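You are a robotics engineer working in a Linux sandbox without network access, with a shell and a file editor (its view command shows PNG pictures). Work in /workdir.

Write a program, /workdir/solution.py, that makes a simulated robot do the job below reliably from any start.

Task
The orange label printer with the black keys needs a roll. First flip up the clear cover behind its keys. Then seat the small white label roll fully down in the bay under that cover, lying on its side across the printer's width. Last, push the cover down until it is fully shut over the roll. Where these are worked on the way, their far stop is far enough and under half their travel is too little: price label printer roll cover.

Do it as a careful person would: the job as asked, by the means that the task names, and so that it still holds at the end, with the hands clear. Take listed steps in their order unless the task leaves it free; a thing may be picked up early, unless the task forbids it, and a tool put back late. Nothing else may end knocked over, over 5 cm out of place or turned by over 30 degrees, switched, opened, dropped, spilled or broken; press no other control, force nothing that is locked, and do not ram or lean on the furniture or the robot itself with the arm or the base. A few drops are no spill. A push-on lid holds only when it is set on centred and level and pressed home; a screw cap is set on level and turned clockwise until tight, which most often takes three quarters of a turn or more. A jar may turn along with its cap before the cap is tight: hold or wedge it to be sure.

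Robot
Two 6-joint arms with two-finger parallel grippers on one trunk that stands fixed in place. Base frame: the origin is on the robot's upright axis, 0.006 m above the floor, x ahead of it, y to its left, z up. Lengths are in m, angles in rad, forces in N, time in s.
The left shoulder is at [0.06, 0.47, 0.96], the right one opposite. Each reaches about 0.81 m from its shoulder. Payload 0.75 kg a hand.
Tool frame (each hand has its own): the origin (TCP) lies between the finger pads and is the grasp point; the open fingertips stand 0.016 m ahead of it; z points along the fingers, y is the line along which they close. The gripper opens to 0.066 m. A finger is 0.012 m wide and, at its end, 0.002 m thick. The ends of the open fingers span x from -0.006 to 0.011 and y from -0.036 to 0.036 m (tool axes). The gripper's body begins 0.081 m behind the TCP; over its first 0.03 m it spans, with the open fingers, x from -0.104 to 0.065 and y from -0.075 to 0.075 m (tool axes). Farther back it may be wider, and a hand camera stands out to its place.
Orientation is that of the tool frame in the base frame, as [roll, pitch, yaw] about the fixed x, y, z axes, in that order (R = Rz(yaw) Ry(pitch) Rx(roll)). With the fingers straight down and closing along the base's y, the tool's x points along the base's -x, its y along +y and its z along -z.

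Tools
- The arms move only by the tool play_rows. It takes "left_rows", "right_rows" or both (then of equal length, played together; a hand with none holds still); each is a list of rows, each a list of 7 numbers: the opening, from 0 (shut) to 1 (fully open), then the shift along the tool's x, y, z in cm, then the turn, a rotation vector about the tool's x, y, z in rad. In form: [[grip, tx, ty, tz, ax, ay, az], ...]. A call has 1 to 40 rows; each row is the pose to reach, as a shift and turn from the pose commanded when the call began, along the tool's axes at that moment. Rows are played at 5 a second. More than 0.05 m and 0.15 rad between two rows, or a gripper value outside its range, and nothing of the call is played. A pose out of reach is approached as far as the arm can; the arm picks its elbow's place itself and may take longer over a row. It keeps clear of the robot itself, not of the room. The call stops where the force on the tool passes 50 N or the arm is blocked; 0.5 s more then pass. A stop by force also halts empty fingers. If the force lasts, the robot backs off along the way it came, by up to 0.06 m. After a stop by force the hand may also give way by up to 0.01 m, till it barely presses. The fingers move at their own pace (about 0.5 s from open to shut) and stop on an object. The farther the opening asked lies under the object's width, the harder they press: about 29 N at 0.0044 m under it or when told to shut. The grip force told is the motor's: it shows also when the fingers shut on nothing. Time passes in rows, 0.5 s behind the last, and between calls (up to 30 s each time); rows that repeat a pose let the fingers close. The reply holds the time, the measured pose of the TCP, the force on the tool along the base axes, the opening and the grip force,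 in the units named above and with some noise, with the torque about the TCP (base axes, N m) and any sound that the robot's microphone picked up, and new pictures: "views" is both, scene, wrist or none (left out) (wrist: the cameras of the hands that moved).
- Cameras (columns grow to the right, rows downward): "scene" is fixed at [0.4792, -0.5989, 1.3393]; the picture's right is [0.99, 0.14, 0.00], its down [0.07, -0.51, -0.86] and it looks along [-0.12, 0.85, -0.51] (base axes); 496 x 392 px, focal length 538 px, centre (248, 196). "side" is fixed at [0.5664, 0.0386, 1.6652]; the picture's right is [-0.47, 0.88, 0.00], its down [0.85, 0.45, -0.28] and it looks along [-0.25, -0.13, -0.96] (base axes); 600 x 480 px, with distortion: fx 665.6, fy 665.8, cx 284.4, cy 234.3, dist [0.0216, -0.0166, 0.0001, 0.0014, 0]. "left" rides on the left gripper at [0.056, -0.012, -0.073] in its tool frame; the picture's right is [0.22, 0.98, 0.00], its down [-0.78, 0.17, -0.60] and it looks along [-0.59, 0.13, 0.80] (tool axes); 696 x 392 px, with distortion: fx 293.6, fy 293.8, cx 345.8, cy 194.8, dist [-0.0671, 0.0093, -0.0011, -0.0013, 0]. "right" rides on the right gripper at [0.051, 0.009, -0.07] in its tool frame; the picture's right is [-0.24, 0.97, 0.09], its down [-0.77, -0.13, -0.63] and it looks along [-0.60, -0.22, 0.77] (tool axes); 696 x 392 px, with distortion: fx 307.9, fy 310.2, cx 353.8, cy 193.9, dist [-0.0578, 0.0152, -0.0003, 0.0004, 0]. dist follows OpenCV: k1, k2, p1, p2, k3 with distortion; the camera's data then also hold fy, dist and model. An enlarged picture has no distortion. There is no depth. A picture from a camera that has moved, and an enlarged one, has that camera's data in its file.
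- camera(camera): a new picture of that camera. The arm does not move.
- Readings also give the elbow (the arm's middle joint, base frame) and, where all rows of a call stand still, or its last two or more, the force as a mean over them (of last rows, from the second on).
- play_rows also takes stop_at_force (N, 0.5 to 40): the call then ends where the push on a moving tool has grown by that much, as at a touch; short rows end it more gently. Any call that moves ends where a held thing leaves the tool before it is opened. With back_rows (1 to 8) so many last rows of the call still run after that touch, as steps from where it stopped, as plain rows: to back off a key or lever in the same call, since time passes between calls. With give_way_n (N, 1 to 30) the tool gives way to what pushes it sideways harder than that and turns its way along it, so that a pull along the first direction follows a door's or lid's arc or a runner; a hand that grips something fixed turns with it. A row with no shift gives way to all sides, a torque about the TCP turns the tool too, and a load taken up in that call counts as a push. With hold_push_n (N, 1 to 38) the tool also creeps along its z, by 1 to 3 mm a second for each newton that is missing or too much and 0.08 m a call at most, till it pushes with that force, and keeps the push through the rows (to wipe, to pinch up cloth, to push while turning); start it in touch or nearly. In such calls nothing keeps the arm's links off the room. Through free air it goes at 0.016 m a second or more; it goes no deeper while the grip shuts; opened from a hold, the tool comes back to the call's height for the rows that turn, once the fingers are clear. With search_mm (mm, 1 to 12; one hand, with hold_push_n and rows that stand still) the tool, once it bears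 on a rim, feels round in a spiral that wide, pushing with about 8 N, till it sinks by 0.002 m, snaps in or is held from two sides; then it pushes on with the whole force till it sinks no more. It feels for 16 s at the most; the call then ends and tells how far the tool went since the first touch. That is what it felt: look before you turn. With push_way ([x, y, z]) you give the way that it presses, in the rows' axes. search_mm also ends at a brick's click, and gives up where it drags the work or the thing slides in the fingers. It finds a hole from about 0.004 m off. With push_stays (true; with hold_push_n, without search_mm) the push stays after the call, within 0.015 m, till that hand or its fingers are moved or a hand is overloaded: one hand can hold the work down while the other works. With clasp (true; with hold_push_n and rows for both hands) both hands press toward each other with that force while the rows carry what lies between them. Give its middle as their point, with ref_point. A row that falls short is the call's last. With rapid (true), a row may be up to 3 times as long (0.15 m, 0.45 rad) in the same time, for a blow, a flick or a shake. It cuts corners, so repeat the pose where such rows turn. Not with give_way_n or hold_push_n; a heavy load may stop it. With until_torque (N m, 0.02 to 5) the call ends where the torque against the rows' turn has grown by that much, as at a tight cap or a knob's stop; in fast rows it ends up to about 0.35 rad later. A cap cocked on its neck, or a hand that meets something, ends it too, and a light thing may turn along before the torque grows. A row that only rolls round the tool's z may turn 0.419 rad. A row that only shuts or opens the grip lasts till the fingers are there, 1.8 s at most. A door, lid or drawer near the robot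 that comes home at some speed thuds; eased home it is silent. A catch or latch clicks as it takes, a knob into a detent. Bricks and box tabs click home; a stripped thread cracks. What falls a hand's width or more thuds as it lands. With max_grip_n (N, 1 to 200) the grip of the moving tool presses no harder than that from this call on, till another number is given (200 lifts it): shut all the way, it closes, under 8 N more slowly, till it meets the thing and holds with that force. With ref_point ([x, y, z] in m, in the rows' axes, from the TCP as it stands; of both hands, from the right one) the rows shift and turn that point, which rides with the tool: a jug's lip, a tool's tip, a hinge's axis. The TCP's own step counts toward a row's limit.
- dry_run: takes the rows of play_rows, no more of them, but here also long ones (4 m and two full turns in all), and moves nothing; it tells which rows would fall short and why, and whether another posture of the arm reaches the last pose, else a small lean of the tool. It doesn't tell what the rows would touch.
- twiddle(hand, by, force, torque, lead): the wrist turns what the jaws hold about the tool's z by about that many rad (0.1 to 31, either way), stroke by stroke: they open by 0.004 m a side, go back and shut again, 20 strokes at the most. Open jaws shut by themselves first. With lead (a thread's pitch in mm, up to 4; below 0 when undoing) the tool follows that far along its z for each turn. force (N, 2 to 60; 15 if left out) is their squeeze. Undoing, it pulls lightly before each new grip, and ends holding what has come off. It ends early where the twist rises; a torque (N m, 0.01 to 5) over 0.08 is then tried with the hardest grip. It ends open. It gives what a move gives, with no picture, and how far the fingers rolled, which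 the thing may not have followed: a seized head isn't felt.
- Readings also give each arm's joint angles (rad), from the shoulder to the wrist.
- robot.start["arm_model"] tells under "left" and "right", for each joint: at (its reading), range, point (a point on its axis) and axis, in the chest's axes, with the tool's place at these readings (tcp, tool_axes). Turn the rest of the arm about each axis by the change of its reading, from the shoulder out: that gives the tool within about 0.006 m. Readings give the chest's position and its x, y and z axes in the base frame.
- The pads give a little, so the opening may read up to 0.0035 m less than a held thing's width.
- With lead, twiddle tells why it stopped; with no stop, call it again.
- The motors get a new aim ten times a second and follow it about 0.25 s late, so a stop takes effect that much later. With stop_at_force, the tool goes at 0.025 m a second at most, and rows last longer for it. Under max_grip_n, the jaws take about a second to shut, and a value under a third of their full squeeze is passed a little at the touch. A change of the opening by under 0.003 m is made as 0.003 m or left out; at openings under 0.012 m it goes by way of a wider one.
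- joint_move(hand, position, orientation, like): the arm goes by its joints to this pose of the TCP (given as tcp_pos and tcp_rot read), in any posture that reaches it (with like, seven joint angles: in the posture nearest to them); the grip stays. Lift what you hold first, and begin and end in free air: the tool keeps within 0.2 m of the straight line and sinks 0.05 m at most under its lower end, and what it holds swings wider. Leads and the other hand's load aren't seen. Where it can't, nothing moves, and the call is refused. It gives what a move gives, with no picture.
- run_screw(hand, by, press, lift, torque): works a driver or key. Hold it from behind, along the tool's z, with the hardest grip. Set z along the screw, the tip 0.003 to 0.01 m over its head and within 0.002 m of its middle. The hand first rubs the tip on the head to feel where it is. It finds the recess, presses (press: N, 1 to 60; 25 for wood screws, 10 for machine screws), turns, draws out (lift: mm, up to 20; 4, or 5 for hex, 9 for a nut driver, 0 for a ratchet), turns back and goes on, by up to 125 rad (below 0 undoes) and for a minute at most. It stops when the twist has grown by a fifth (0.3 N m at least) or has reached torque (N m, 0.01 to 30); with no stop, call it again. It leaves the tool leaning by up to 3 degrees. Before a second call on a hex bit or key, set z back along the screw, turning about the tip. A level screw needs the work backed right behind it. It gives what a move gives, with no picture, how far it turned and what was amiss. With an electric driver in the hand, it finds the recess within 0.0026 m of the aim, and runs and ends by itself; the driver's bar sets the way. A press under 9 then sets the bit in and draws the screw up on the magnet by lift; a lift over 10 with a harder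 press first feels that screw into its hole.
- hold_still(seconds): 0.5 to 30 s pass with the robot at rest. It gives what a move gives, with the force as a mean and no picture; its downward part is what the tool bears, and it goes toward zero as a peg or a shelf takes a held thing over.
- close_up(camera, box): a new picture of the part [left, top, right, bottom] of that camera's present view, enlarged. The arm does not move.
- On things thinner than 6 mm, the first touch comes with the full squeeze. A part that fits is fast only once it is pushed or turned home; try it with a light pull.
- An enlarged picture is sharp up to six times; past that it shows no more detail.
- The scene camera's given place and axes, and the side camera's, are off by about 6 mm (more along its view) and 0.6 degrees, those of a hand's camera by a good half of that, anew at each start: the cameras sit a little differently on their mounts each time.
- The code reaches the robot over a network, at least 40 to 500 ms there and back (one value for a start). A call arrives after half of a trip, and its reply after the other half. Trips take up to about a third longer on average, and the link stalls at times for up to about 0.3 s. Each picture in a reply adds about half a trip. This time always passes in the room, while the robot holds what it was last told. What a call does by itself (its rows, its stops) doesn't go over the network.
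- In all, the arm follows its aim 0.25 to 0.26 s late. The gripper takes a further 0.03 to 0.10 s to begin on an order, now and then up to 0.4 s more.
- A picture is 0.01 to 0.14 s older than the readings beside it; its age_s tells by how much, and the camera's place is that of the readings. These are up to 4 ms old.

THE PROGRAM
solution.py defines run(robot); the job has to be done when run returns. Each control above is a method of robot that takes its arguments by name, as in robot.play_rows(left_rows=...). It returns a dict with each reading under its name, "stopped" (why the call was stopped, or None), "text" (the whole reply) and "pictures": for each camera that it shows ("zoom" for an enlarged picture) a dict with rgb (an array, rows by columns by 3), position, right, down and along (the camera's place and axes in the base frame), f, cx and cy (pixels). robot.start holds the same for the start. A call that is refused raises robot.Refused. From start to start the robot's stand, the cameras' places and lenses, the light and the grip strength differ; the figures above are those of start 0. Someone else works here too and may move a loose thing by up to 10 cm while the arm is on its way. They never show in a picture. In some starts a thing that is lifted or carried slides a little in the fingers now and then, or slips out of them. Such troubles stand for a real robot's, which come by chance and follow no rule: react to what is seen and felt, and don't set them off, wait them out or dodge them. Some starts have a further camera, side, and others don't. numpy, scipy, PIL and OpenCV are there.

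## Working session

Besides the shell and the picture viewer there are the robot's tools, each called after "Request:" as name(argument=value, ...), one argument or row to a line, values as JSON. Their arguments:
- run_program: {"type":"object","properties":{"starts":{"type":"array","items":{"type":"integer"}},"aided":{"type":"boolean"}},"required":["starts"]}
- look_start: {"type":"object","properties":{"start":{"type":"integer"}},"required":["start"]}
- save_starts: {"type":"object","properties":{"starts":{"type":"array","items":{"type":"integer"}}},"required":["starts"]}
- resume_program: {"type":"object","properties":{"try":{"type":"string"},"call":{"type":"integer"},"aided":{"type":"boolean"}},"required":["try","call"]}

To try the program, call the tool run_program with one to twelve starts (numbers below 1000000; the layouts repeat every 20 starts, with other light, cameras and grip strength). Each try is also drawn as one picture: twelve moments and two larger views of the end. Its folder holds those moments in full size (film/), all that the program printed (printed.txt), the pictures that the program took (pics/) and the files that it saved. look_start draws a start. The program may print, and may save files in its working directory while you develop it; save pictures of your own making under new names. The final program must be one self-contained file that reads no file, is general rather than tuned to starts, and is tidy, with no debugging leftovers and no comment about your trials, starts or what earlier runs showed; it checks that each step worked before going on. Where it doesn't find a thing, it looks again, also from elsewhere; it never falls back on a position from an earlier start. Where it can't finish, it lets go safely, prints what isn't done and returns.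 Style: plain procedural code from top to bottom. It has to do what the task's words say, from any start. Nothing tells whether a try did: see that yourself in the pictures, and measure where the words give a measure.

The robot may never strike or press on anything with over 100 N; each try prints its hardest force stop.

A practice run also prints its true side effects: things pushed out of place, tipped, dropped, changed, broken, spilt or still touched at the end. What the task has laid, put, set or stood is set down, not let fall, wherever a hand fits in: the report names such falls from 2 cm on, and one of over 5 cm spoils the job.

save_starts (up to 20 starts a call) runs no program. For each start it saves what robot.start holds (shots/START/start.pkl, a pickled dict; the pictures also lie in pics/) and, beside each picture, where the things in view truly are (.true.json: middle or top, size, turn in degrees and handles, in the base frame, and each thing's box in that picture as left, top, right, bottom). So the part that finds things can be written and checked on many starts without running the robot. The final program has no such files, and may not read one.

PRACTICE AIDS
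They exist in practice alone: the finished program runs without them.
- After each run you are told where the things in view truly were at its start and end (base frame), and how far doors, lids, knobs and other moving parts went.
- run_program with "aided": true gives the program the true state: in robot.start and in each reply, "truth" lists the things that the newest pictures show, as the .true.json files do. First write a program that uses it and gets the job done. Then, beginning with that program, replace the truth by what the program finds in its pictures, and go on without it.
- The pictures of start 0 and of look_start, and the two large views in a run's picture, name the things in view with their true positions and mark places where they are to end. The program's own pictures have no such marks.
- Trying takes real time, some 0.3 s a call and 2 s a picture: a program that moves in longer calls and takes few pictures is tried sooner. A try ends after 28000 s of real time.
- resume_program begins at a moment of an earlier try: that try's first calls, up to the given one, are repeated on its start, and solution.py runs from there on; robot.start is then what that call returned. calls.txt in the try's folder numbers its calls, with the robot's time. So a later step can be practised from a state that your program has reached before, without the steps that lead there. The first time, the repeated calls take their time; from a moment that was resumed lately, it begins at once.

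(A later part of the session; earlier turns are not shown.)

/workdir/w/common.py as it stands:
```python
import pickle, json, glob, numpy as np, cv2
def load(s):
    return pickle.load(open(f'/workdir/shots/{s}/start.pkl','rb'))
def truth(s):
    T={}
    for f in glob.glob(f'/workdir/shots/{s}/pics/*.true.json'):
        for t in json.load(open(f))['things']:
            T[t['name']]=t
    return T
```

```bash
cd /workdir && ls runs/002_start12 runs/002_start12/*/; cat runs/002_start12/calls.txt; cat >> w/common.py <<'E'
def mont(ims,cols,name,size=None):
    ims=[cv2.imread(i) if isinstance(i,str) else i for i in ims]
    if size is None: size=(ims[0].shape[1],ims[0].shape[0])
    ims=[cv2.resize(i,size,interpolation=cv2.INTER_AREA if i.shape[1]>size[0] else cv2.INTER_CUBIC) for i in ims]
    while len(ims)%cols: ims.append(np.zeros_like(ims[0]))
    cv2.imwrite('/workdir/w/'+name,np.vstack([np.hstack(ims[i:i+cols]) for i in range(0,len(ims),cols)]))
E
cd w; python3 -c "
from common import *
ims=[]
for s in (12,9):
    for r in pickle.load(open(f'../runs/002_start{s}/out.pkl','rb')): ims.append(r['pictures']['zoom']['rgb'][:,:,::-1])
mont(ims,3,'a.png',(600,480))
"
```

```text
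runs/002_start12:
calls.txt
film
film.png
out.pkl
pics
printed.txt
solution.py

runs/002_start12/film/:
00_0s.png
01_0s.png
02_0s.png
03_0s.png
04_0s.png
05_0s.png
06_3s.png
07_3s.png
08_3s.png
09_3s.png
10_3s.png
11_3s.png

runs/002_start12/pics/:
000_left.json
000_left.png
000_right.json
000_right.png
000_scene.json
000_scene.png
000_side.json
000_side.png
001_zoom.json
001_zoom.png
002_zoom.json
002_zoom.png
003_zoom.json
003_zoom.png
1 0.1 s close_up
2 0.3 s close_up
3 0.5 s close_up
4 1.9 s joint_move
```

View /workdir/w/a.png

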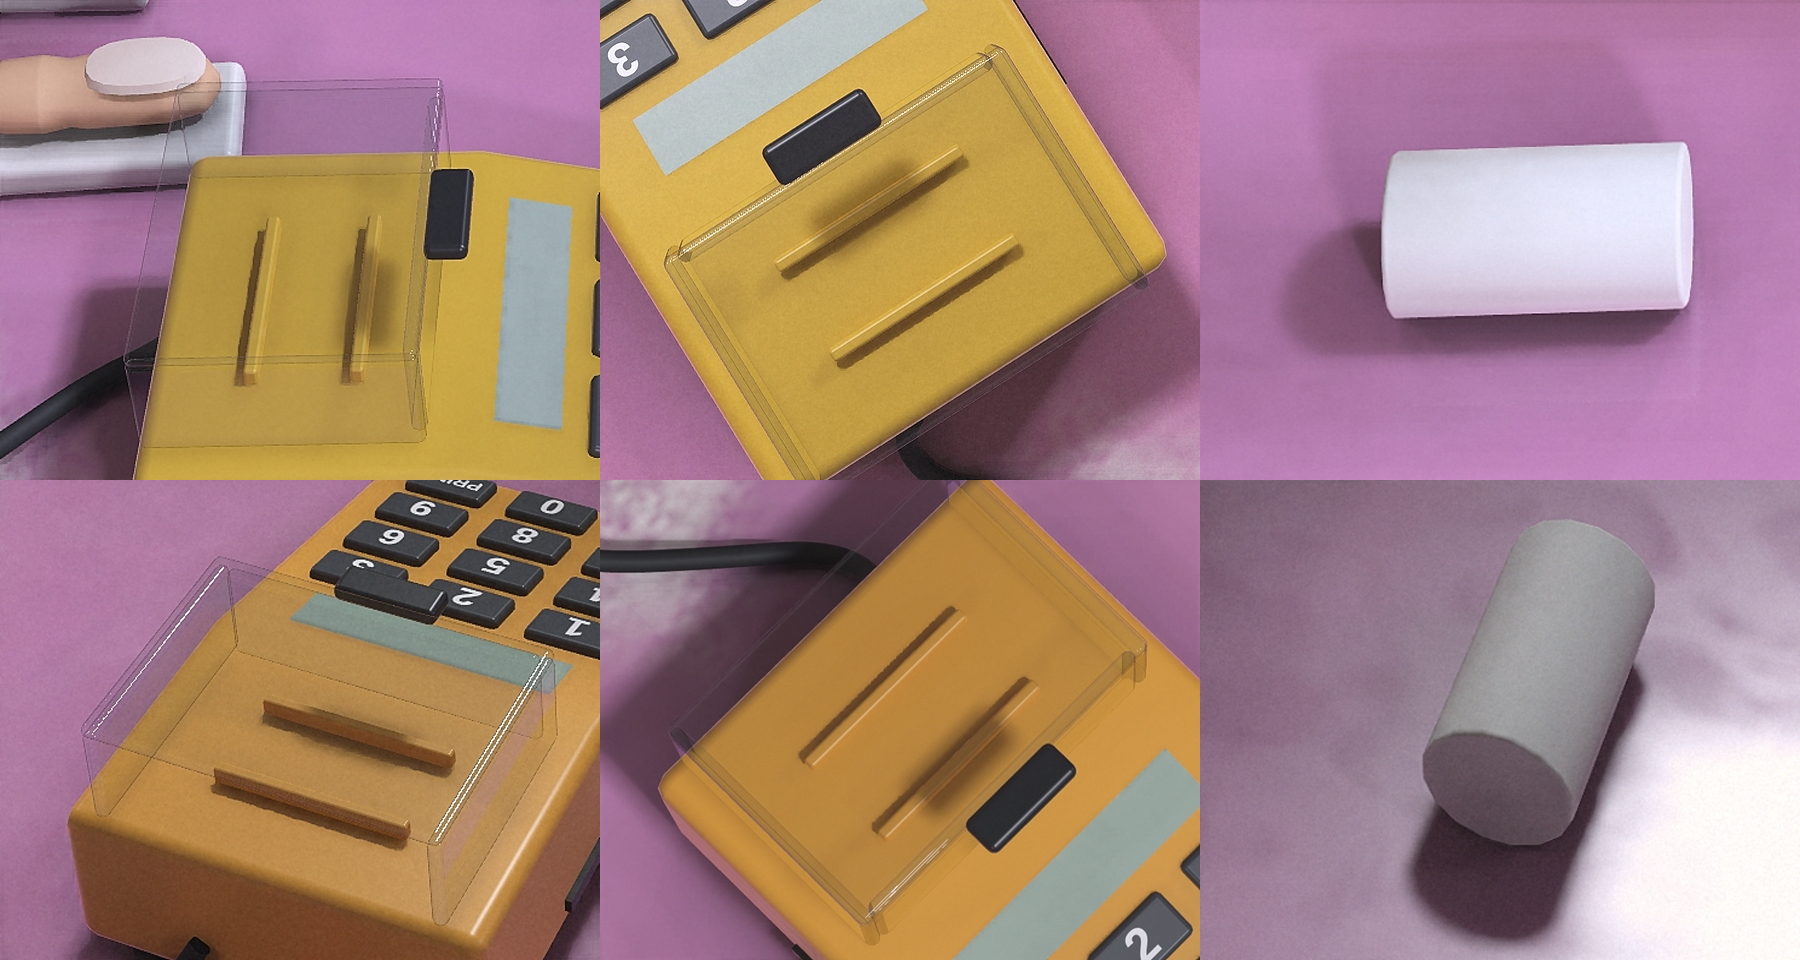

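```bash
cd /workdir/w && cat > geo.py <<'E'
from common import *
np.set_printoptions(precision=4,suppress=True,linewidth=150)
acc={}
for s in range(20):
    T=truth(s)
    if 'price label printer' not in T: continue
    c=np.array(T['price label printer']['centre'])
    K=[np.array(t['centre']) for n,t in T.items() if 'key' in n]
    if len(K)<12: continue
    pv=np.array(T['price label printer roll cover']['pivot'])
    d=pv-np.mean(K,0); a=np.arctan2(d[1],d[0])
    R=np.array([[np.cos(a),-np.sin(a),0],[np.sin(a),np.cos(a),0],[0,0,1]])
    o=c-[0,0,0.0275]
    for n,t in T.items():
        for k in('centre','handles','pivot','top'):
            if k in t: acc.setdefault((n,k),[]).append(R.T@(np.array(t[k]).reshape(-1)-o))
for k,v in sorted(acc.items()): print(k,np.mean(v,0),np.std(v,0),len(v))
from scipy.spatial.transform import Rotation as Rot
for h in('left','right'):
  for s in range(0,20,2):
    d=load(s);p=d['pictures'][h];R=Rot.from_euler('xyz',d[h+'_tcp_rot']).as_matrix()
    print(h,s,R.T@(p['position']-d[h+'_tcp_pos']),R.T@p['along'],p['f'],p['rgb'].shape)
E
python3 geo.py
```

```text
("label printer's roll bay", 'top') [0.0551 0.0001 0.0498] [0.0001 0.0003 0.0004] 18
('label roll', 'centre') [0.0349 0.1412 0.0135] [0.0004 0.0004 0.    ] 18
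('price label printer', 'centre') [0.     0.     0.0275] [0. 0. 0.] 18
('price label printer clear key', 'centre') [-0.0831  0.034   0.0275] [0.0003 0.0003 0.    ] 18
('price label printer clear key', 'handles') [-0.0835  0.0341  0.0297] [0.0004 0.0004 0.0004] 18
('price label printer eight key', 'centre') [-0.0631  0.0001  0.032 ] [0.0001 0.0004 0.0005] 18
('price label printer eight key', 'handles') [-0.0635  0.0001  0.0345] [0.0004 0.0004 0.    ] 18
('price label printer five key', 'centre') [-0.0431  0.      0.0367] [0.0001 0.0003 0.0004] 18
('price label printer five key', 'handles') [-0.0435  0.      0.0393] [0.0005 0.0003 0.0004] 18
('price label printer four key', 'centre') [-0.043   0.0341  0.0367] [0.0003 0.0003 0.0004] 18
('price label printer four key', 'handles') [-0.0435  0.034   0.0393] [0.0004 0.0003 0.0004] 18
('price label printer nine key', 'centre') [-0.0629 -0.0339  0.032 ] [0.0004 0.0004 0.0005] 18
('price label printer nine key', 'handles') [-0.0635 -0.0339  0.0345] [0.0003 0.0004 0.    ] 18
('price label printer one key', 'centre') [-0.023   0.034   0.0416] [0.0003 0.0004 0.0002] 18
('price label printer one key', 'handles') [-0.0236  0.034   0.0438] [0.0004 0.0004 0.0004] 18
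('price label printer print key', 'centre') [-0.0829 -0.0339  0.0275] [0.0003 0.0003 0.    ] 18
('price label printer print key', 'handles') [-0.0836 -0.0339  0.0297] [0.0003 0.0003 0.0004] 18
('price label printer roll cover', 'centre') [0.0507 0.0001 0.0736] [0.0005 0.0004 0.0003] 18
('price label printer roll cover', 'handles') [ 0.017  -0.      0.0805] [0.     0.0003 0.    ] 18
('price label printer roll cover', 'pivot') [0.0951 0.     0.0518] [0.0002 0.0003 0.0004] 18
('price label printer seven key', 'centre') [-0.063  0.034  0.032] [0.0003 0.0004 0.0005] 18
('price label printer seven key', 'handles') [-0.0635  0.034   0.0345] [0.0004 0.0004 0.    ] 18
('price label printer six key', 'centre') [-0.0429 -0.034   0.0367] [0.0004 0.0004 0.0004] 18
('price label printer six key', 'handles') [-0.0435 -0.034   0.0393] [0.0003 0.0004 0.0004] 18
('price label printer three key', 'centre') [-0.0229 -0.034   0.0416] [0.0004 0.0004 0.0002] 18
('price label printer three key', 'handles') [-0.0235 -0.034   0.0438] [0.0004 0.0004 0.0004] 18
('price label printer two key', 'centre') [-0.023  -0.      0.0416] [0.     0.0004 0.0002] 18
('price label printer two key', 'handles') [-0.0235 -0.      0.0438] [0.0005 0.0004 0.0004] 18
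('price label printer zero key', 'centre') [-0.0831  0.0001  0.0275] [0.0002 0.0004 0.    ] 18
('price label printer zero key', 'handles') [-0.0835  0.0001  0.0297] [0.0004 0.0004 0.0004] 18
left 0 [ 0.055  -0.0104 -0.071 ] [-0.5853  0.1315  0.8001] 293.6 (392, 696, 3)
left 2 [ 0.0503 -0.0088 -0.0703] [-0.5316  0.1759  0.8286] 321.3 (392, 696, 3)
left 4 [ 0.0523 -0.0156 -0.0687] [-0.5408  0.1617  0.8253] 320.5 (392, 696, 3)
left 6 [ 0.0491 -0.0158 -0.0701] [-0.5628  0.1527  0.8123] 263.4 (392, 696, 3)
left 8 [ 0.0506 -0.0062 -0.0721] [-0.5044  0.1879  0.8428] 334.6 (392, 696, 3)
left 10 [ 0.0477 -0.015  -0.0678] [-0.5893  0.1478  0.7943] 267.7 (392, 696, 3)
left 12 [ 0.0478 -0.0101 -0.0712] [-0.5398  0.1944  0.819 ] 294.8 (392, 696, 3)
left 14 [ 0.057  -0.0087 -0.0717] [-0.5522  0.166   0.817 ] 255.9 (392, 696, 3)
left 16 [ 0.0515 -0.0154 -0.0665] [-0.6005  0.2146  0.7703] 265.5 (392, 696, 3)
left 18 [ 0.0541 -0.0152 -0.0712] [-0.6189  0.1045  0.7786] 289.5 (392, 696, 3)
right 0 [ 0.0506  0.0105 -0.0691] [-0.5955 -0.2185  0.773 ] 307.9 (392, 696, 3)
right 2 [ 0.0474  0.0154 -0.0695] [-0.4963 -0.2046  0.8437] 338.8 (392, 696, 3)
right 4 [ 0.0501  0.0089 -0.0688] [-0.6281 -0.1088  0.7705] 290.9 (392, 696, 3)
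right 6 [ 0.0455  0.0185 -0.0676] [-0.5323 -0.1362  0.8354] 279.7 (392, 696, 3)
right 8 [ 0.056   0.0131 -0.0672] [-0.5899 -0.1222  0.7982] 286.4 (392, 696, 3)
right 10 [ 0.0481  0.012  -0.0693] [-0.6375 -0.1628  0.7529] 277.0 (392, 696, 3)
right 12 [ 0.0495  0.0122 -0.0682] [-0.6018 -0.2159  0.7689] 287.5 (392, 696, 3)
right 14 [ 0.0564  0.0215 -0.0721] [-0.6098 -0.0991  0.7864] 292.7 (392, 696, 3)
right 16 [ 0.0477  0.0183 -0.073 ] [-0.6497 -0.1372  0.7478] 345.7 (392, 696, 3)
right 18 [ 0.0524  0.0212 -0.0716] [-0.5791 -0.1021  0.8088] 318.0 (392, 696, 3)
```

Request:
save_starts(
  starts=[20,41,62,83,104,125,146,167,188,209,1230,2251,3272,4293,5314,60335,70356,80377,900398,990419],
)

```text
shots/20: start.pkl, pics/000_scene.true.json, pics/000_right.true.json, pics/000_left.true.json, pics/000_side.true.json
shots/41: start.pkl, pics/000_scene.true.json, pics/000_right.true.json, pics/000_left.true.json, pics/000_side.true.json
shots/62: start.pkl, pics/000_scene.true.json, pics/000_right.true.json, pics/000_left.true.json, pics/000_side.true.json
shots/83: start.pkl, pics/000_scene.true.json, pics/000_right.true.json, pics/000_left.true.json, pics/000_side.true.json
shots/104: start.pkl, pics/000_scene.true.json, pics/000_right.true.json, pics/000_left.true.json, pics/000_side.true.json
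shots/125: start.pkl, pics/000_scene.true.json, pics/000_right.true.json, pics/000_left.true.json, pics/000_side.true.json
shots/146: start.pkl, pics/000_scene.true.json, pics/000_right.true.json, pics/000_left.true.json, pics/000_side.true.json
shots/167: start.pkl, pics/000_scene.true.json, pics/000_right.true.json, pics/000_left.true.json, pics/000_side.true.json
shots/188: start.pkl, pics/000_scene.true.json, pics/000_right.true.json, pics/000_left.true.json, pics/000_side.true.json
shots/209: start.pkl, pics/000_scene.true.json, pics/000_right.true.json, pics/000_left.true.json, pics/000_side.true.json
shots/1230: start.pkl, pics/000_scene.true.json, pics/000_right.true.json, pics/000_left.true.json, pics/000_side.true.json
shots/2251: start.pkl, pics/000_scene.true.json, pics/000_right.true.json, pics/000_left.true.json, pics/000_side.true.json
shots/3272: start.pkl, pics/000_scene.true.json, pics/000_right.true.json, pics/000_left.true.json, pics/000_side.true.json
shots/4293: start.pkl, pics/000_scene.true.json, pics/000_right.true.json, pics/000_left.true.json, pics/000_side.true.json
shots/5314: start.pkl, pics/000_scene.true.json, pics/000_right.true.json, pics/000_left.true.json, pics/000_side.true.json
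shots/60335: start.pkl, pics/000_scene.true.json, pics/000_right.true.json, pics/000_left.true.json, pics/000_side.true.json
shots/70356: start.pkl, pics/000_scene.true.json, pics/000_right.true.json, pics/000_left.true.json, pics/000_side.true.json
shots/80377: start.pkl, pics/000_scene.true.json, pics/000_right.true.json, pics/000_left.true.json, pics/000_side.true.json
shots/900398: start.pkl, pics/000_scene.true.json, pics/000_right.true.json, pics/000_left.true.json, pics/000_side.true.json
shots/990419: start.pkl, pics/000_scene.true.json, pics/000_right.true.json, pics/000_left.true.json, pics/000_side.true.json
```

```bash
cd /workdir/w && python3 -c "
from common import *
for s in [20, 41, 62, 83, 104, 125, 146, 167, 188, 209, 1230, 2251, 3272, 4293, 5314, 60335, 70356, 80377, 900398, 990419]:
    T=truth(s);T0=truth(s%20);b=\"label printer's roll bay\"; d=load(s)
    print(s,T[b]['top'],T[b]['yaw'],T0[b]['top'],T0[b]['yaw'],T['label roll']['centre'],T['label roll']['size'],T['label roll']['yaw'],T['price label printer roll cover']['now'],list(d['pictures']), d['pictures']['scene']['rgb'].shape)
"
```

```text
20 [0.519, -0.057, 0.844] -87.0 [0.519, -0.057, 0.844] -87.0 [0.492, 0.083, 0.807] [0.027, 0.027, 0.05] -87.0 -0.0 ['scene', 'right', 'left', 'side'] (392, 496, 3)
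41 [0.479, -0.036, 0.854] -84.0 [0.479, -0.036, 0.854] -84.0 [0.444, 0.102, 0.818] [0.027, 0.027, 0.05] -84.0 -0.0 ['scene', 'right', 'left', 'side'] (392, 496, 3)
62 [0.492, -0.014, 0.855] -90.0 [0.492, -0.014, 0.855] -90.0 [0.472, 0.127, 0.818] [0.027, 0.027, 0.05] -90.0 -0.0 ['scene', 'right', 'left', 'side'] (392, 496, 3)
83 [0.522, -0.007, 0.84] -85.0 [0.522, -0.007, 0.84] -85.0 [0.488, 0.131, 0.804] [0.027, 0.027, 0.05] -84.0 -0.0 ['scene', 'right', 'left', 'side'] (392, 496, 3)
104 [0.463, 0.005, 0.843] -86.0 [0.463, 0.005, 0.843] -86.0 [0.433, 0.144, 0.807] [0.027, 0.027, 0.05] -86.0 -0.0 ['scene', 'right', 'left', 'side'] (392, 496, 3)
125 [0.482, -0.049, 0.841] -87.0 [0.482, -0.049, 0.841] -87.0 [0.455, 0.091, 0.805] [0.027, 0.027, 0.05] -87.0 -0.0 ['scene', 'right', 'left', 'side'] (392, 496, 3)
146 [0.462, -0.11, 0.847] -97.0 [0.462, -0.11, 0.847] -97.0 [0.458, 0.033, 0.81] [0.027, 0.027, 0.05] -96.0 -0.0 ['scene', 'right', 'left', 'side'] (392, 496, 3)
167 [0.531, -0.067, 0.845] -86.0 [0.531, -0.067, 0.845] -86.0 [0.501, 0.072, 0.809] [0.027, 0.027, 0.05] -86.0 -0.0 ['scene', 'right', 'left', 'side'] (392, 496, 3)
188 [0.517, -0.059, 0.85] -89.0 [0.517, -0.059, 0.85] -89.0 [0.496, 0.082, 0.814] [0.027, 0.027, 0.05] -89.0 -0.0 ['scene', 'right', 'left', 'side'] (392, 496, 3)
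209 [0.48, -0.102, 0.858] -94.0 [0.48, -0.102, 0.858] -94.0 [0.469, 0.04, 0.821] [0.027, 0.027, 0.05] -94.0 -0.0 ['scene', 'right', 'left', 'side'] (392, 496, 3)
1230 [0.477, -0.051, 0.85] -96.0 [0.477, -0.051, 0.85] -96.0 [0.471, 0.091, 0.814] [0.027, 0.027, 0.05] -96.0 -0.0 ['scene', 'right', 'left', 'side'] (392, 496, 3)
2251 [0.454, 0.006, 0.851] -88.0 [0.454, 0.006, 0.851] -88.0 [0.43, 0.146, 0.815] [0.027, 0.027, 0.05] -88.0 -0.0 ['scene', 'right', 'left', 'side'] (392, 496, 3)
3272 [0.484, -0.08, 0.855] -96.0 [0.484, -0.08, 0.855] -96.0 [0.479, 0.063, 0.818] [0.027, 0.027, 0.05] -96.0 -0.0 ['scene', 'right', 'left', 'side'] (392, 496, 3)
4293 [0.436, -0.072, 0.846] -87.0 [0.436, -0.072, 0.846] -87.0 [0.408, 0.068, 0.81] [0.027, 0.027, 0.05] -87.0 -0.0 ['scene', 'right', 'left', 'side'] (392, 496, 3)
5314 [0.504, -0.118, 0.842] -95.0 [0.504, -0.119, 0.842] -95.0 [0.496, 0.024, 0.806] [0.027, 0.027, 0.05] -95.0 -0.0 ['scene', 'right', 'left', 'side'] (392, 496, 3)
60335 [0.442, -0.051, 0.844] -92.0 [0.442, -0.051, 0.844] -92.0 [0.428, 0.091, 0.807] [0.027, 0.027, 0.05] -92.0 -0.0 ['scene', 'right', 'left', 'side'] (392, 496, 3)
70356 [0.492, -0.015, 0.843] -88.0 [0.492, -0.016, 0.843] -88.0 [0.468, 0.125, 0.807] [0.027, 0.027, 0.05] -88.0 -0.0 ['scene', 'right', 'left', 'side'] (392, 496, 3)
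80377 [0.433, -0.063, 0.854] -93.0 [0.433, -0.063, 0.854] -93.0 [0.42, 0.079, 0.817] [0.027, 0.027, 0.05] -93.0 -0.0 ['scene', 'right', 'left', 'side'] (392, 496, 3)
900398 [0.488, -0.034, 0.842] -89.0 [0.488, -0.033, 0.842] -89.0 [0.466, 0.107, 0.806] [0.027, 0.027, 0.05] -89.0 -0.0 ['scene', 'right', 'left', 'side'] (392, 496, 3)
990419 [0.474, -0.019, 0.854] -89.0 [0.474, -0.019, 0.854] -89.0 [0.451, 0.122, 0.818] [0.027, 0.027, 0.05] -88.0 -0.0 ['scene', 'right', 'left', 'side'] (392, 496, 3)
```

```bash
cd /workdir && cat > w/lib0.py <<'E'
import numpy as np, cv2, pickle
from scipy.spatial.transform import Rotation as Rot
np.set_printoptions(precision=4,suppress=True,linewidth=150)
LOG=[]; LAST={}; CMD={}
def pose(R,p):
    T=np.eye(4);T[:3,:3]=R;T[:3,3]=p;return T
def Rz(a): return Rot.from_euler('z',a).as_matrix()
def Ry(a): return Rot.from_euler('y',a).as_matrix()
def Rx(a): return Rot.from_euler('x',a).as_matrix()
DOWN=np.diag([-1.,1,-1]); rad=np.radians; inv=np.linalg.inv
def note(r,tag):
    LOG.append((tag,r))
    for k in r:
        if k!='pictures': LAST[k]=r[k]
    return r
def meas(h,r=None):
    r=r or LAST
    return pose(Rot.from_euler('xyz',r[h+'_tcp_rot']).as_matrix(),r[h+'_tcp_pos'])
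def things(r):
    t=r.get('truth') or []
    return {x['name']:x for x in (t['things'] if isinstance(t,dict) else t)}
def true_printer(T):
    pv=np.array(T['price label printer roll cover']['pivot'])
    K=[np.array(t['centre']) for n,t in T.items() if 'key' in n]
    if len(K)==12: d=pv-np.mean(K,0); a=np.arctan2(d[1],d[0])
    else: a=rad(T["label printer's roll bay"]['yaw']+90)
    return pose(Rz(a),pv-Rz(a)@[0.095,0,0.052])
def jm(robot,h,T):
    r=note(robot.joint_move(hand=h,position=list(T[:3,3]),orientation=list(Rot.from_matrix(T[:3,:3]).as_euler('xyz'))),'jm');CMD[h]=T.copy();return r
GRIP={'left':1.,'right':1.}
def go(robot,h,Ts,grip=None,step=0.02,astep=0.1,hold=0,tag='go',**kw):
    if isinstance(Ts,np.ndarray): Ts=[Ts]
    if grip is not None: GRIP[h]=grip
    rows=[];A=CMD[h]
    for B in Ts:
        rv=Rot.from_matrix(B[:3,:3]@A[:3,:3].T).as_rotvec(); d=B[:3,3]-A[:3,3]
        n=int(max(1,np.ceil(max(np.linalg.norm(d)/step,np.linalg.norm(rv)/astep))))
        for i in range(1,n+1):
            X=inv(CMD[h])@pose(Rot.from_rotvec(rv*i/n).as_matrix()@A[:3,:3],A[:3,3]+d*i/n)
            rows.append([GRIP[h],*(X[:3,3]*100),*Rot.from_matrix(X[:3,:3]).as_rotvec()])
        A=B
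    rows+=[rows[-1]]*hold
    r=note(robot.play_rows(**{h+'_rows':[[float(x) for x in q] for q in rows]},**kw),tag)
    CMD[h]=A.copy(); r['cmd']=A.copy()
    M=meas(h)
    print(tag,h[0],'t',r['t'],'err mm',np.round((M[:3,3]-A[:3,3])*1000,1),'deg',np.round(np.degrees(Rot.from_matrix(M[:3,:3]@A[:3,:3].T).as_rotvec()),1),'F',r[h+'_wrist_force'],'op',r[h+'_opening'],r[h+'_gripper_force'],r['stopped'] or '',[l for l in r['text'].split('\n') if not l.startswith(('t:','left_','right_','chest'))])
    return r
def snap(robot,cam,tag=''):
    r=robot.camera(camera=cam)
    for k in LAST:
        if k not in r and k!='truth': r[k]=LAST[k]
    return note(r,'snap '+cam+' '+tag)
def proj(c,p):
    d=np.array(p)-c['position']; z=d@c['along']
    return np.array([c['cx']+c['f']*(d@c['right'])/z, c['cy']+c['f']*(d@c['down'])/z]),z
def zoom(robot,cam,c,size=0.1,tag=''):
    p=robot.start['pictures'][cam]; H,W=p['rgb'].shape[:2]
    uv,z=proj(p,c); h=size*p['f']/z
    r=robot.close_up(camera=cam,box=[int(max(0,uv[0]-h)),int(max(0,uv[1]-h*.8)),int(min(W,uv[0]+h)),int(min(H,uv[1]+h*.8))])
    return note(r,'zoom '+cam+' '+tag)
def run(robot):
    note(robot.start,'start')
    try: main(robot)
    finally: pickle.dump(LOG,open('log.pkl','wb'))
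E
cat > w/e1.py <<'E'
def main(robot):
    P=true_printer(things(robot.start))
    for h in('left','right'): CMD[h]=pose(DOWN,meas(h)[:3,3])
    jm(robot,'left',pose(DOWN,[0.28,0.25,1.06]))
    jm(robot,'right',P@pose(Ry(rad(-20))@DOWN,[-0.10,0,0.2]))
    r=snap(robot,'right'); print(r.keys())
    def tp(p,u,w,v=0): return P@pose(Ry(rad(-p))@DOWN,[u,v,w])
    for p,u,w in((30,-0.10,0.16),(40,-0.10,0.12),(40,-0.07,0.10),(40,-0.04,0.095),(40,-0.02,0.09)):
        go(robot,'right',tp(p,u,w)); snap(robot,'right')
    print(robot.dry_run(right_rows=[[1,0,0,0,0,0,0],[1,0,0,30,0,0,0]])['text'])
    for v in(0.002,0.004,0.006,0.004,0.002,0,-0.002,-0.004,-0.002,0):
        go(robot,'right',tp(40,-0.02,0.09,v),tag=f'v{v}')
    for w in(0.094,0.098,0.102,0.106,0.102,0.098,0.094):
        go(robot,'right',tp(40,-0.02,w),tag=f'w{w}')
    snap(robot,'right')
    zoom(robot,'scene',(P@[0,0,0.1,1])[:3],0.15)
    go(robot,'right',tp(20,-0.1,0.2))
    jm(robot,'right',pose(DOWN,[0.28,-0.33,1.06]))
    jm(robot,'left',P@pose(Ry(rad(-20))@DOWN,[-0.10,0.141,0.2]));snap(robot,'left')
    G=Rx(rad(-15))@Ry(rad(-35))@DOWN
    for b in(0.12,0.06):
        go(robot,'left',P@pose(G,np.array([0.035,0.141,0.0135])-b*G[:,2]));snap(robot,'left')
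    zoom(robot,'scene',(P@[0,0.14,0.1,1])[:3],0.15)
    go(robot,'left',P@pose(G,np.array([0.0,0.141,0.16])))
    G=Rz(rad(-90))@Rx(rad(25))@Ry(rad(-35))@DOWN
    go(robot,'left',P@pose(G,np.array([-0.02,0.1,0.16])),grip=0.4);snap(robot,'left')
    go(robot,'left',P@pose(G,np.array([0.02,0.05,0.13])));snap(robot,'left')
    go(robot,'left',P@pose(G,np.array([0.04,0.0,0.13])));snap(robot,'left')
    zoom(robot,'scene',(P@[0,0.04,0.15,1])[:3],0.15)
E
cat w/lib0.py w/e1.py > solution.py
```

```text
(no output)
```

Request:
run_program(
  starts=[0],
  aided=true,
)

```text
start 0: the program ran to its end; ended at 43 s after 50 calls; force stops 0; side effects: none; picture: runs/004_start0/film.png
truly, at the start (base frame, m): price label printer roll cover middle [0.515, -0.057, 0.868], turned to -0.0 degrees (shut 0.0, open 90.0); label roll middle [0.492, 0.083, 0.807], turned -87.0 degrees; label printer's roll bay top [0.519, -0.057, 0.844], turned -87.0 degrees; price label printer clear key middle [0.38, -0.03, 0.821], slid to -0.0 (shut 0.0, open 0.002); price label printer seven key middle [0.4, -0.029, 0.826], slid to -0.0 (shut 0.0, open 0.002); price label printer four key middle [0.42, -0.028, 0.831], slid to -0.0 (shut 0.0, open 0.002); price label printer one key middle [0.44, -0.027, 0.836], slid to -0.0 (shut 0.0, open 0.002); price label printer zero key middle [0.381, -0.064, 0.821], slid to -0.0 (shut 0.0, open 0.002); price label printer eight key middle [0.401, -0.063, 0.826], slid to -0.0 (shut 0.0, open 0.002); price label printer print key middle [0.383, -0.098, 0.821], slid to -0.0 (shut 0.0, open 0.002); price label printer five key middle [0.421, -0.062, 0.831], slid to -0.0 (shut 0.0, open 0.002); price label printer nine key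 middle [0.403, -0.097, 0.826], slid to -0.0 (shut 0.0, open 0.002); price label printer two key middle [0.441, -0.061, 0.836], slid to -0.0 (shut 0.0, open 0.002); price label printer six key middle [0.423, -0.096, 0.831], slid to -0.0 (shut 0.0, open 0.002); price label printer three key middle [0.443, -0.095, 0.836], slid to -0.0 (shut 0.0, open 0.002); price label printer middle [0.464, -0.06, 0.821], turned -87.0 degrees
truly, at the end (base frame, m): price label printer roll cover middle [0.515, -0.057, 0.868], turned to -0.0 degrees (shut 0.0, open 90.0); label roll middle [0.492, 0.083, 0.807], turned -87.0 degrees; label printer's roll bay top [0.519, -0.057, 0.844], turned -87.0 degrees; price label printer middle [0.464, -0.06, 0.821], turned -87.0 degrees; price label printer two key middle [0.441, -0.061, 0.836], slid to -0.0 (shut 0.0, open 0.002); price label printer one key middle [0.44, -0.027, 0.836], slid to -0.0 (shut 0.0, open 0.002); price label printer three key middle [0.443, -0.095, 0.836], slid to -0.0 (shut 0.0, open 0.002); price label printer five key middle [0.421, -0.062, 0.831], slid to -0.0 (shut 0.0, open 0.002); price label printer four key middle [0.42, -0.028, 0.831], slid to -0.0 (shut 0.0, open 0.002); price label printer six key middle [0.423, -0.096, 0.831], slid to -0.0 (shut 0.0, open 0.002); price label printer eight key middle [0.401, -0.063, 0.826], slid to -0.0 (shut 0.0, open 0.002); price label printer seven key middle [0.4, -0.029, 0.826], slid to -0.0 (shut 0.0, open 0.002); price label printer nine key middle [0.403, -0.097, 0.826], slid to -0.0 (shut 0.0, open 0.002); price label printer cord middle [0.621, -0.043, 0.813]; price label printer zero key middle [0.381, -0.064, 0.821], slid to -0.0 (shut 0.0, open 0.002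); price label printer clear key middle [0.38, -0.03, 0.821], slid to -0.0 (shut 0.0, open 0.002)
truly, parts that move: price label printer roll cover turns from 0 (shut) to 90 (open) degrees: -0 at the start, -0 to -0 on the way, -0 at the end; price label printer clear key slides from 0 (shut) to 2 (open) mm: -0 at the start, -0 to -0 on the way, -0 at the end; price label printer seven key slides from 0 (shut) to 2 (open) mm: -0 at the start, -0 to -0 on the way, -0 at the end; price label printer four key slides from 0 (shut) to 2 (open) mm: -0 at the start, -0 to -0 on the way, -0 at the end; price label printer one key slides from 0 (shut) to 2 (open) mm: -0 at the start, -0 to -0 on the way, -0 at the end; price label printer zero key slides from 0 (shut) to 2 (open) mm: -0 at the start, -0 to -0 on the way, -0 at the end; price label printer eight key slides from 0 (shut) to 2 (open) mm: -0 at the start, -0 to -0 on the way, -0 at the end; price label printer print key slides from 0 (shut) to 2 (open) mm: -0 at the start, -0 to -0 on the way, -0 at the end
w a turn about the tool's z of: [1.571, -4.363]"]
v0 r t 18.2 err mm [ -2.6  -4.6 -15.3] deg [-1.5  1.  -0.1] F [-6.7, -12.6, -1.5] op 0.066 0.0  ["right joints allow a turn about the tool's z of: [1.571, -4.363]"]
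w0.094 r t 19.1 err mm [ -3.1  -5.4 -19.5] deg [-1.9  1.2 -0.2] F [-6.0, -8.4, -4.0] op 0.066 0.0  ["right joints allow a turn about the tool's z of: [1.571, -4.363]"]
w0.098 r t 19.9 err mm [ -3.5  -6.1 -23.3] deg [-2.2  1.5 -0.1] F [-3.7, -6.6, -6.4] op 0.066 0.0  ["right joints allow a turn about the tool's z of: [1.571, -4.363]"]
w0.102 r t 20.8 err mm [ -3.3  -5.7 -25.7] deg [-2.4  1.6 -0. ] F [-2.4, -4.6, -7.8] op 0.066 0.0  ["right joints allow a turn about the tool's z of: [1.571, -4.363]"]
w0.106 r t 21.6 err mm [ -3.7  -6.8 -30.1] deg [-2.8  1.8 -0.2] F [0.4, -3.2, -8.1] op 0.066 0.0  ["right joints allow a turn about the tool's z of: [1.571, -4.363]"]
w0.102 r t 22.4 err mm [ -3.5  -6.7 -25.8] deg [-2.7  1.7 -0.3] F [-0.5, -2.2, -3.3] op 0.066 0.2  ["right joints allow a turn about the tool's z of: [1.571, -4.363]"]
w0.098 r t 23.3 err mm [ -2.7  -5.6 -20.9] deg [-2.2  1.5 -0.3] F [-1.7, -1.3, -2.5] op 0.066 0.0  ["right joints allow a turn about the tool's z of: [1.571, -4.363]"]
w0.094 r t 24.1 err mm [ -2.   -4.1 -16.3] deg [-1.7  1.2 -0.3] F [0.3, 0.2, -0.1] op 0.066 0.1  ["right joints allow a turn about the tool's z of: [1.571, -4.363]"]
go r t 26.6 err mm [  0.6  -3.5 -26.4] deg [-2.4  1.5 -0.3] F [0.3, -2.4, -9.4] op 0.066 0.0  ["right joints allow a turn about the tool's z of: [1.92, -4.014]"]
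go l t 31.8 err mm [-2.4  0.4 -7.7] deg [0.8 0.8 0.2] F [3.6, -5.9, 2.6] op 0.066 0.0  ["left joints allow a turn about the tool's z of: [4.538, -1.396]"]
go l t 33.4 err mm [-5.   4.2 -6.7] deg [ 0.9  0.9 -0. ] F [-8.9, 10.2, 4.8] op 0.066 0.0  ["left joints allow a turn about the tool's z of: [4.712, -1.396]"]
go l t 35.5 err mm [ -2.    4.4 -29.9] deg [2.3 2.1 0.1] F [1.5, -0.3, -9.4] op 0.066 0.0  ["left joints allow a turn about the tool's z of: [4.363, -1.571]"]
go l t 39.5 err mm [ -3.7   2.1 -11.9] deg [1.1 1.  0.1] F [-10.5, 9.6, -2.1] op 0.026 0.0  ["left joints allow a turn about the tool's z of: [1.92, -4.014]"]
go l t 41.1 err mm [-2.9  4.2 -9. ] deg [0.8 0.9 0.2] F [-13.8, 15.2, -1.4] op 0.026 0.1  ["left joints allow a turn about the tool's z of: [2.094, -4.014]"]
go l t 42.6 err mm [ -1.7   3.5 -11.2] deg [0.9 1.  0.2] F [-17.4, 20.5, -0.8] op 0.026 0.1  ["left joints allow a turn about the tool's z of: [2.094, -3.84]"]
```

```bash
cd /workdir && sed -e 's/\["right joints allow.*//' -e 's/\["left joints allow.*//' runs/004_start0/printed.txt | head -32 | cut -c1-300; cd w; python3 -c "
from common import *
L=pickle.load(open('../runs/004_start0/log.pkl','rb'))
ims=[list(r['pictures'].values())[0]['rgb'][:,:,::-1] for t,r in L if t.startswith(('snap','zoom'))]
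mont(ims,3,'a.png',(600,338))
"
```

```text
dict_keys(['stopped', 'text', 'taken', 'truth', 'pictures', 't', 'left_tcp_pos', 'left_tcp_rot', 'left_wrist_force', 'left_wrist_torque', 'left_opening', 'left_gripper_force', 'left_joint angles', 'left_elbow', 'right_tcp_pos', 'right_tcp_rot', 'right_wrist_force', 'right_wrist_torque', 'right_openi
go r t 4.3 err mm [-0.2 -1.4 -8.3] deg [-0.9  0.8 -0.3] F [5.0, 7.9, 3.8] op 0.066 0.0  
go r t 5.8 err mm [ 0.3 -1.5 -2. ] deg [-0.1  0.6 -0.2] F [2.0, 4.1, 5.4] op 0.066 0.0  
go r t 7.0 err mm [-4.9 -4.9 -7.2] deg [-1.   0.8 -0.3] F [-8.5, -13.4, 2.4] op 0.066 0.0  
go r t 8.3 err mm [-4.7 -4.4 -7.1] deg [-1.2  0.5 -0.2] F [-9.0, -14.2, 2.1] op 0.066 0.0  
go r t 9.5 err mm [-4.3 -4.2 -7.7] deg [-1.1  0.6 -0.1] F [-9.8, -13.6, 2.4] op 0.066 0.0  
right hand would fall short: row 2 (row 2: joint 2 at its end (1 is at the shoulder); short by 0.084 m and 0.0 rad; no clear posture reaches the last pose from here)
v0.002 r t 10.7 err mm [-3.  -4.1 -7.4] deg [-0.9  0.6 -0.1] F [-10.0, -16.1, 2.1] op 0.066 0.0  
v0.004 r t 11.6 err mm [-2.2 -4.  -8. ] deg [-0.8  0.7 -0.2] F [-9.5, -16.8, 1.2] op 0.066 0.0  
v0.006 r t 12.4 err mm [-1.2 -4.9 -7.8] deg [-0.8  0.6 -0.3] F [-9.4, -17.8, 1.2] op 0.066 0.0  
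v0.004 r t 13.2 err mm [-1.2 -2.7 -7.9] deg [-0.8  0.6 -0.3] F [-5.0, -8.9, 2.1] op 0.066 0.1  
v0.002 r t 14.1 err mm [-1.3 -0.7 -7.9] deg [-0.8  0.6 -0.3] F [1.0, 2.5, 3.4] op 0.066 0.1  
v0 r t 14.9 err mm [ -2.5  -0.3 -10.5] deg [-1.   0.8 -0. ] F [5.0, 9.0, 2.1] op 0.066 0.1  
v-0.002 r t 15.7 err mm [ -2.3  -0.2 -12.6] deg [-1.3  0.9 -0. ] F [6.0, 10.4, 0.4] op 0.066 0.0  
v-0.004 r t 16.6 err mm [ -3.2  -0.5 -15.3] deg [-1.5  1.   0. ] F [6.3, 13.1, -0.5] op 0.066 0.0  
v-0.002 r t 17.4 err mm [ -2.9  -2.9 -15.7] deg [-1.6  1.  -0.1] F [-1.1, -2.5, -1.5] op 0.066 0.0  
v0 r t 18.2 err mm [ -2.6  -4.6 -15.3] deg [-1.5  1.  -0.1] F [-6.7, -12.6, -1.5] op 0.066 0.0  
w0.094 r t 19.1 err mm [ -3.1  -5.4 -19.5] deg [-1.9  1.2 -0.2] F [-6.0, -8.4, -4.0] op 0.066 0.0  
w0.098 r t 19.9 err mm [ -3.5  -6.1 -23.3] deg [-2.2  1.5 -0.1] F [-3.7, -6.6, -6.4] op 0.066 0.0  
w0.102 r t 20.8 err mm [ -3.3  -5.7 -25.7] deg [-2.4  1.6 -0. ] F [-2.4, -4.6, -7.8] op 0.066 0.0  
w0.106 r t 21.6 err mm [ -3.7  -6.8 -30.1] deg [-2.8  1.8 -0.2] F [0.4, -3.2, -8.1] op 0.066 0.0  
w0.102 r t 22.4 err mm [ -3.5  -6.7 -25.8] deg [-2.7  1.7 -0.3] F [-0.5, -2.2, -3.3] op 0.066 0.2  
w0.098 r t 23.3 err mm [ -2.7  -5.6 -20.9] deg [-2.2  1.5 -0.3] F [-1.7, -1.3, -2.5] op 0.066 0.0  
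w0.094 r t 24.1 err mm [ -2.   -4.1 -16.3] deg [-1.7  1.2 -0.3] F [0.3, 0.2, -0.1] op 0.066 0.1  
go r t 26.6 err mm [  0.6  -3.5 -26.4] deg [-2.4  1.5 -0.3] F [0.3, -2.4, -9.4] op 0.066 0.0  
go l t 31.8 err mm [-2.4  0.4 -7.7] deg [0.8 0.8 0.2] F [3.6, -5.9, 2.6] op 0.066 0.0  
go l t 33.4 err mm [-5.   4.2 -6.7] deg [ 0.9  0.9 -0. ] F [-8.9, 10.2, 4.8] op 0.066 0.0  
go l t 35.5 err mm [ -2.    4.4 -29.9] deg [2.3 2.1 0.1] F [1.5, -0.3, -9.4] op 0.066 0.0  
go l t 39.5 err mm [ -3.7   2.1 -11.9] deg [1.1 1.  0.1] F [-10.5, 9.6, -2.1] op 0.026 0.0  
go l t 41.1 err mm [-2.9  4.2 -9. ] deg [0.8 0.9 0.2] F [-13.8, 15.2, -1.4] op 0.026 0.1  
go l t 42.6 err mm [ -1.7   3.5 -11.2] deg [0.9 1.  0.2] F [-17.4, 20.5, -0.8] op 0.026 0.1  
```

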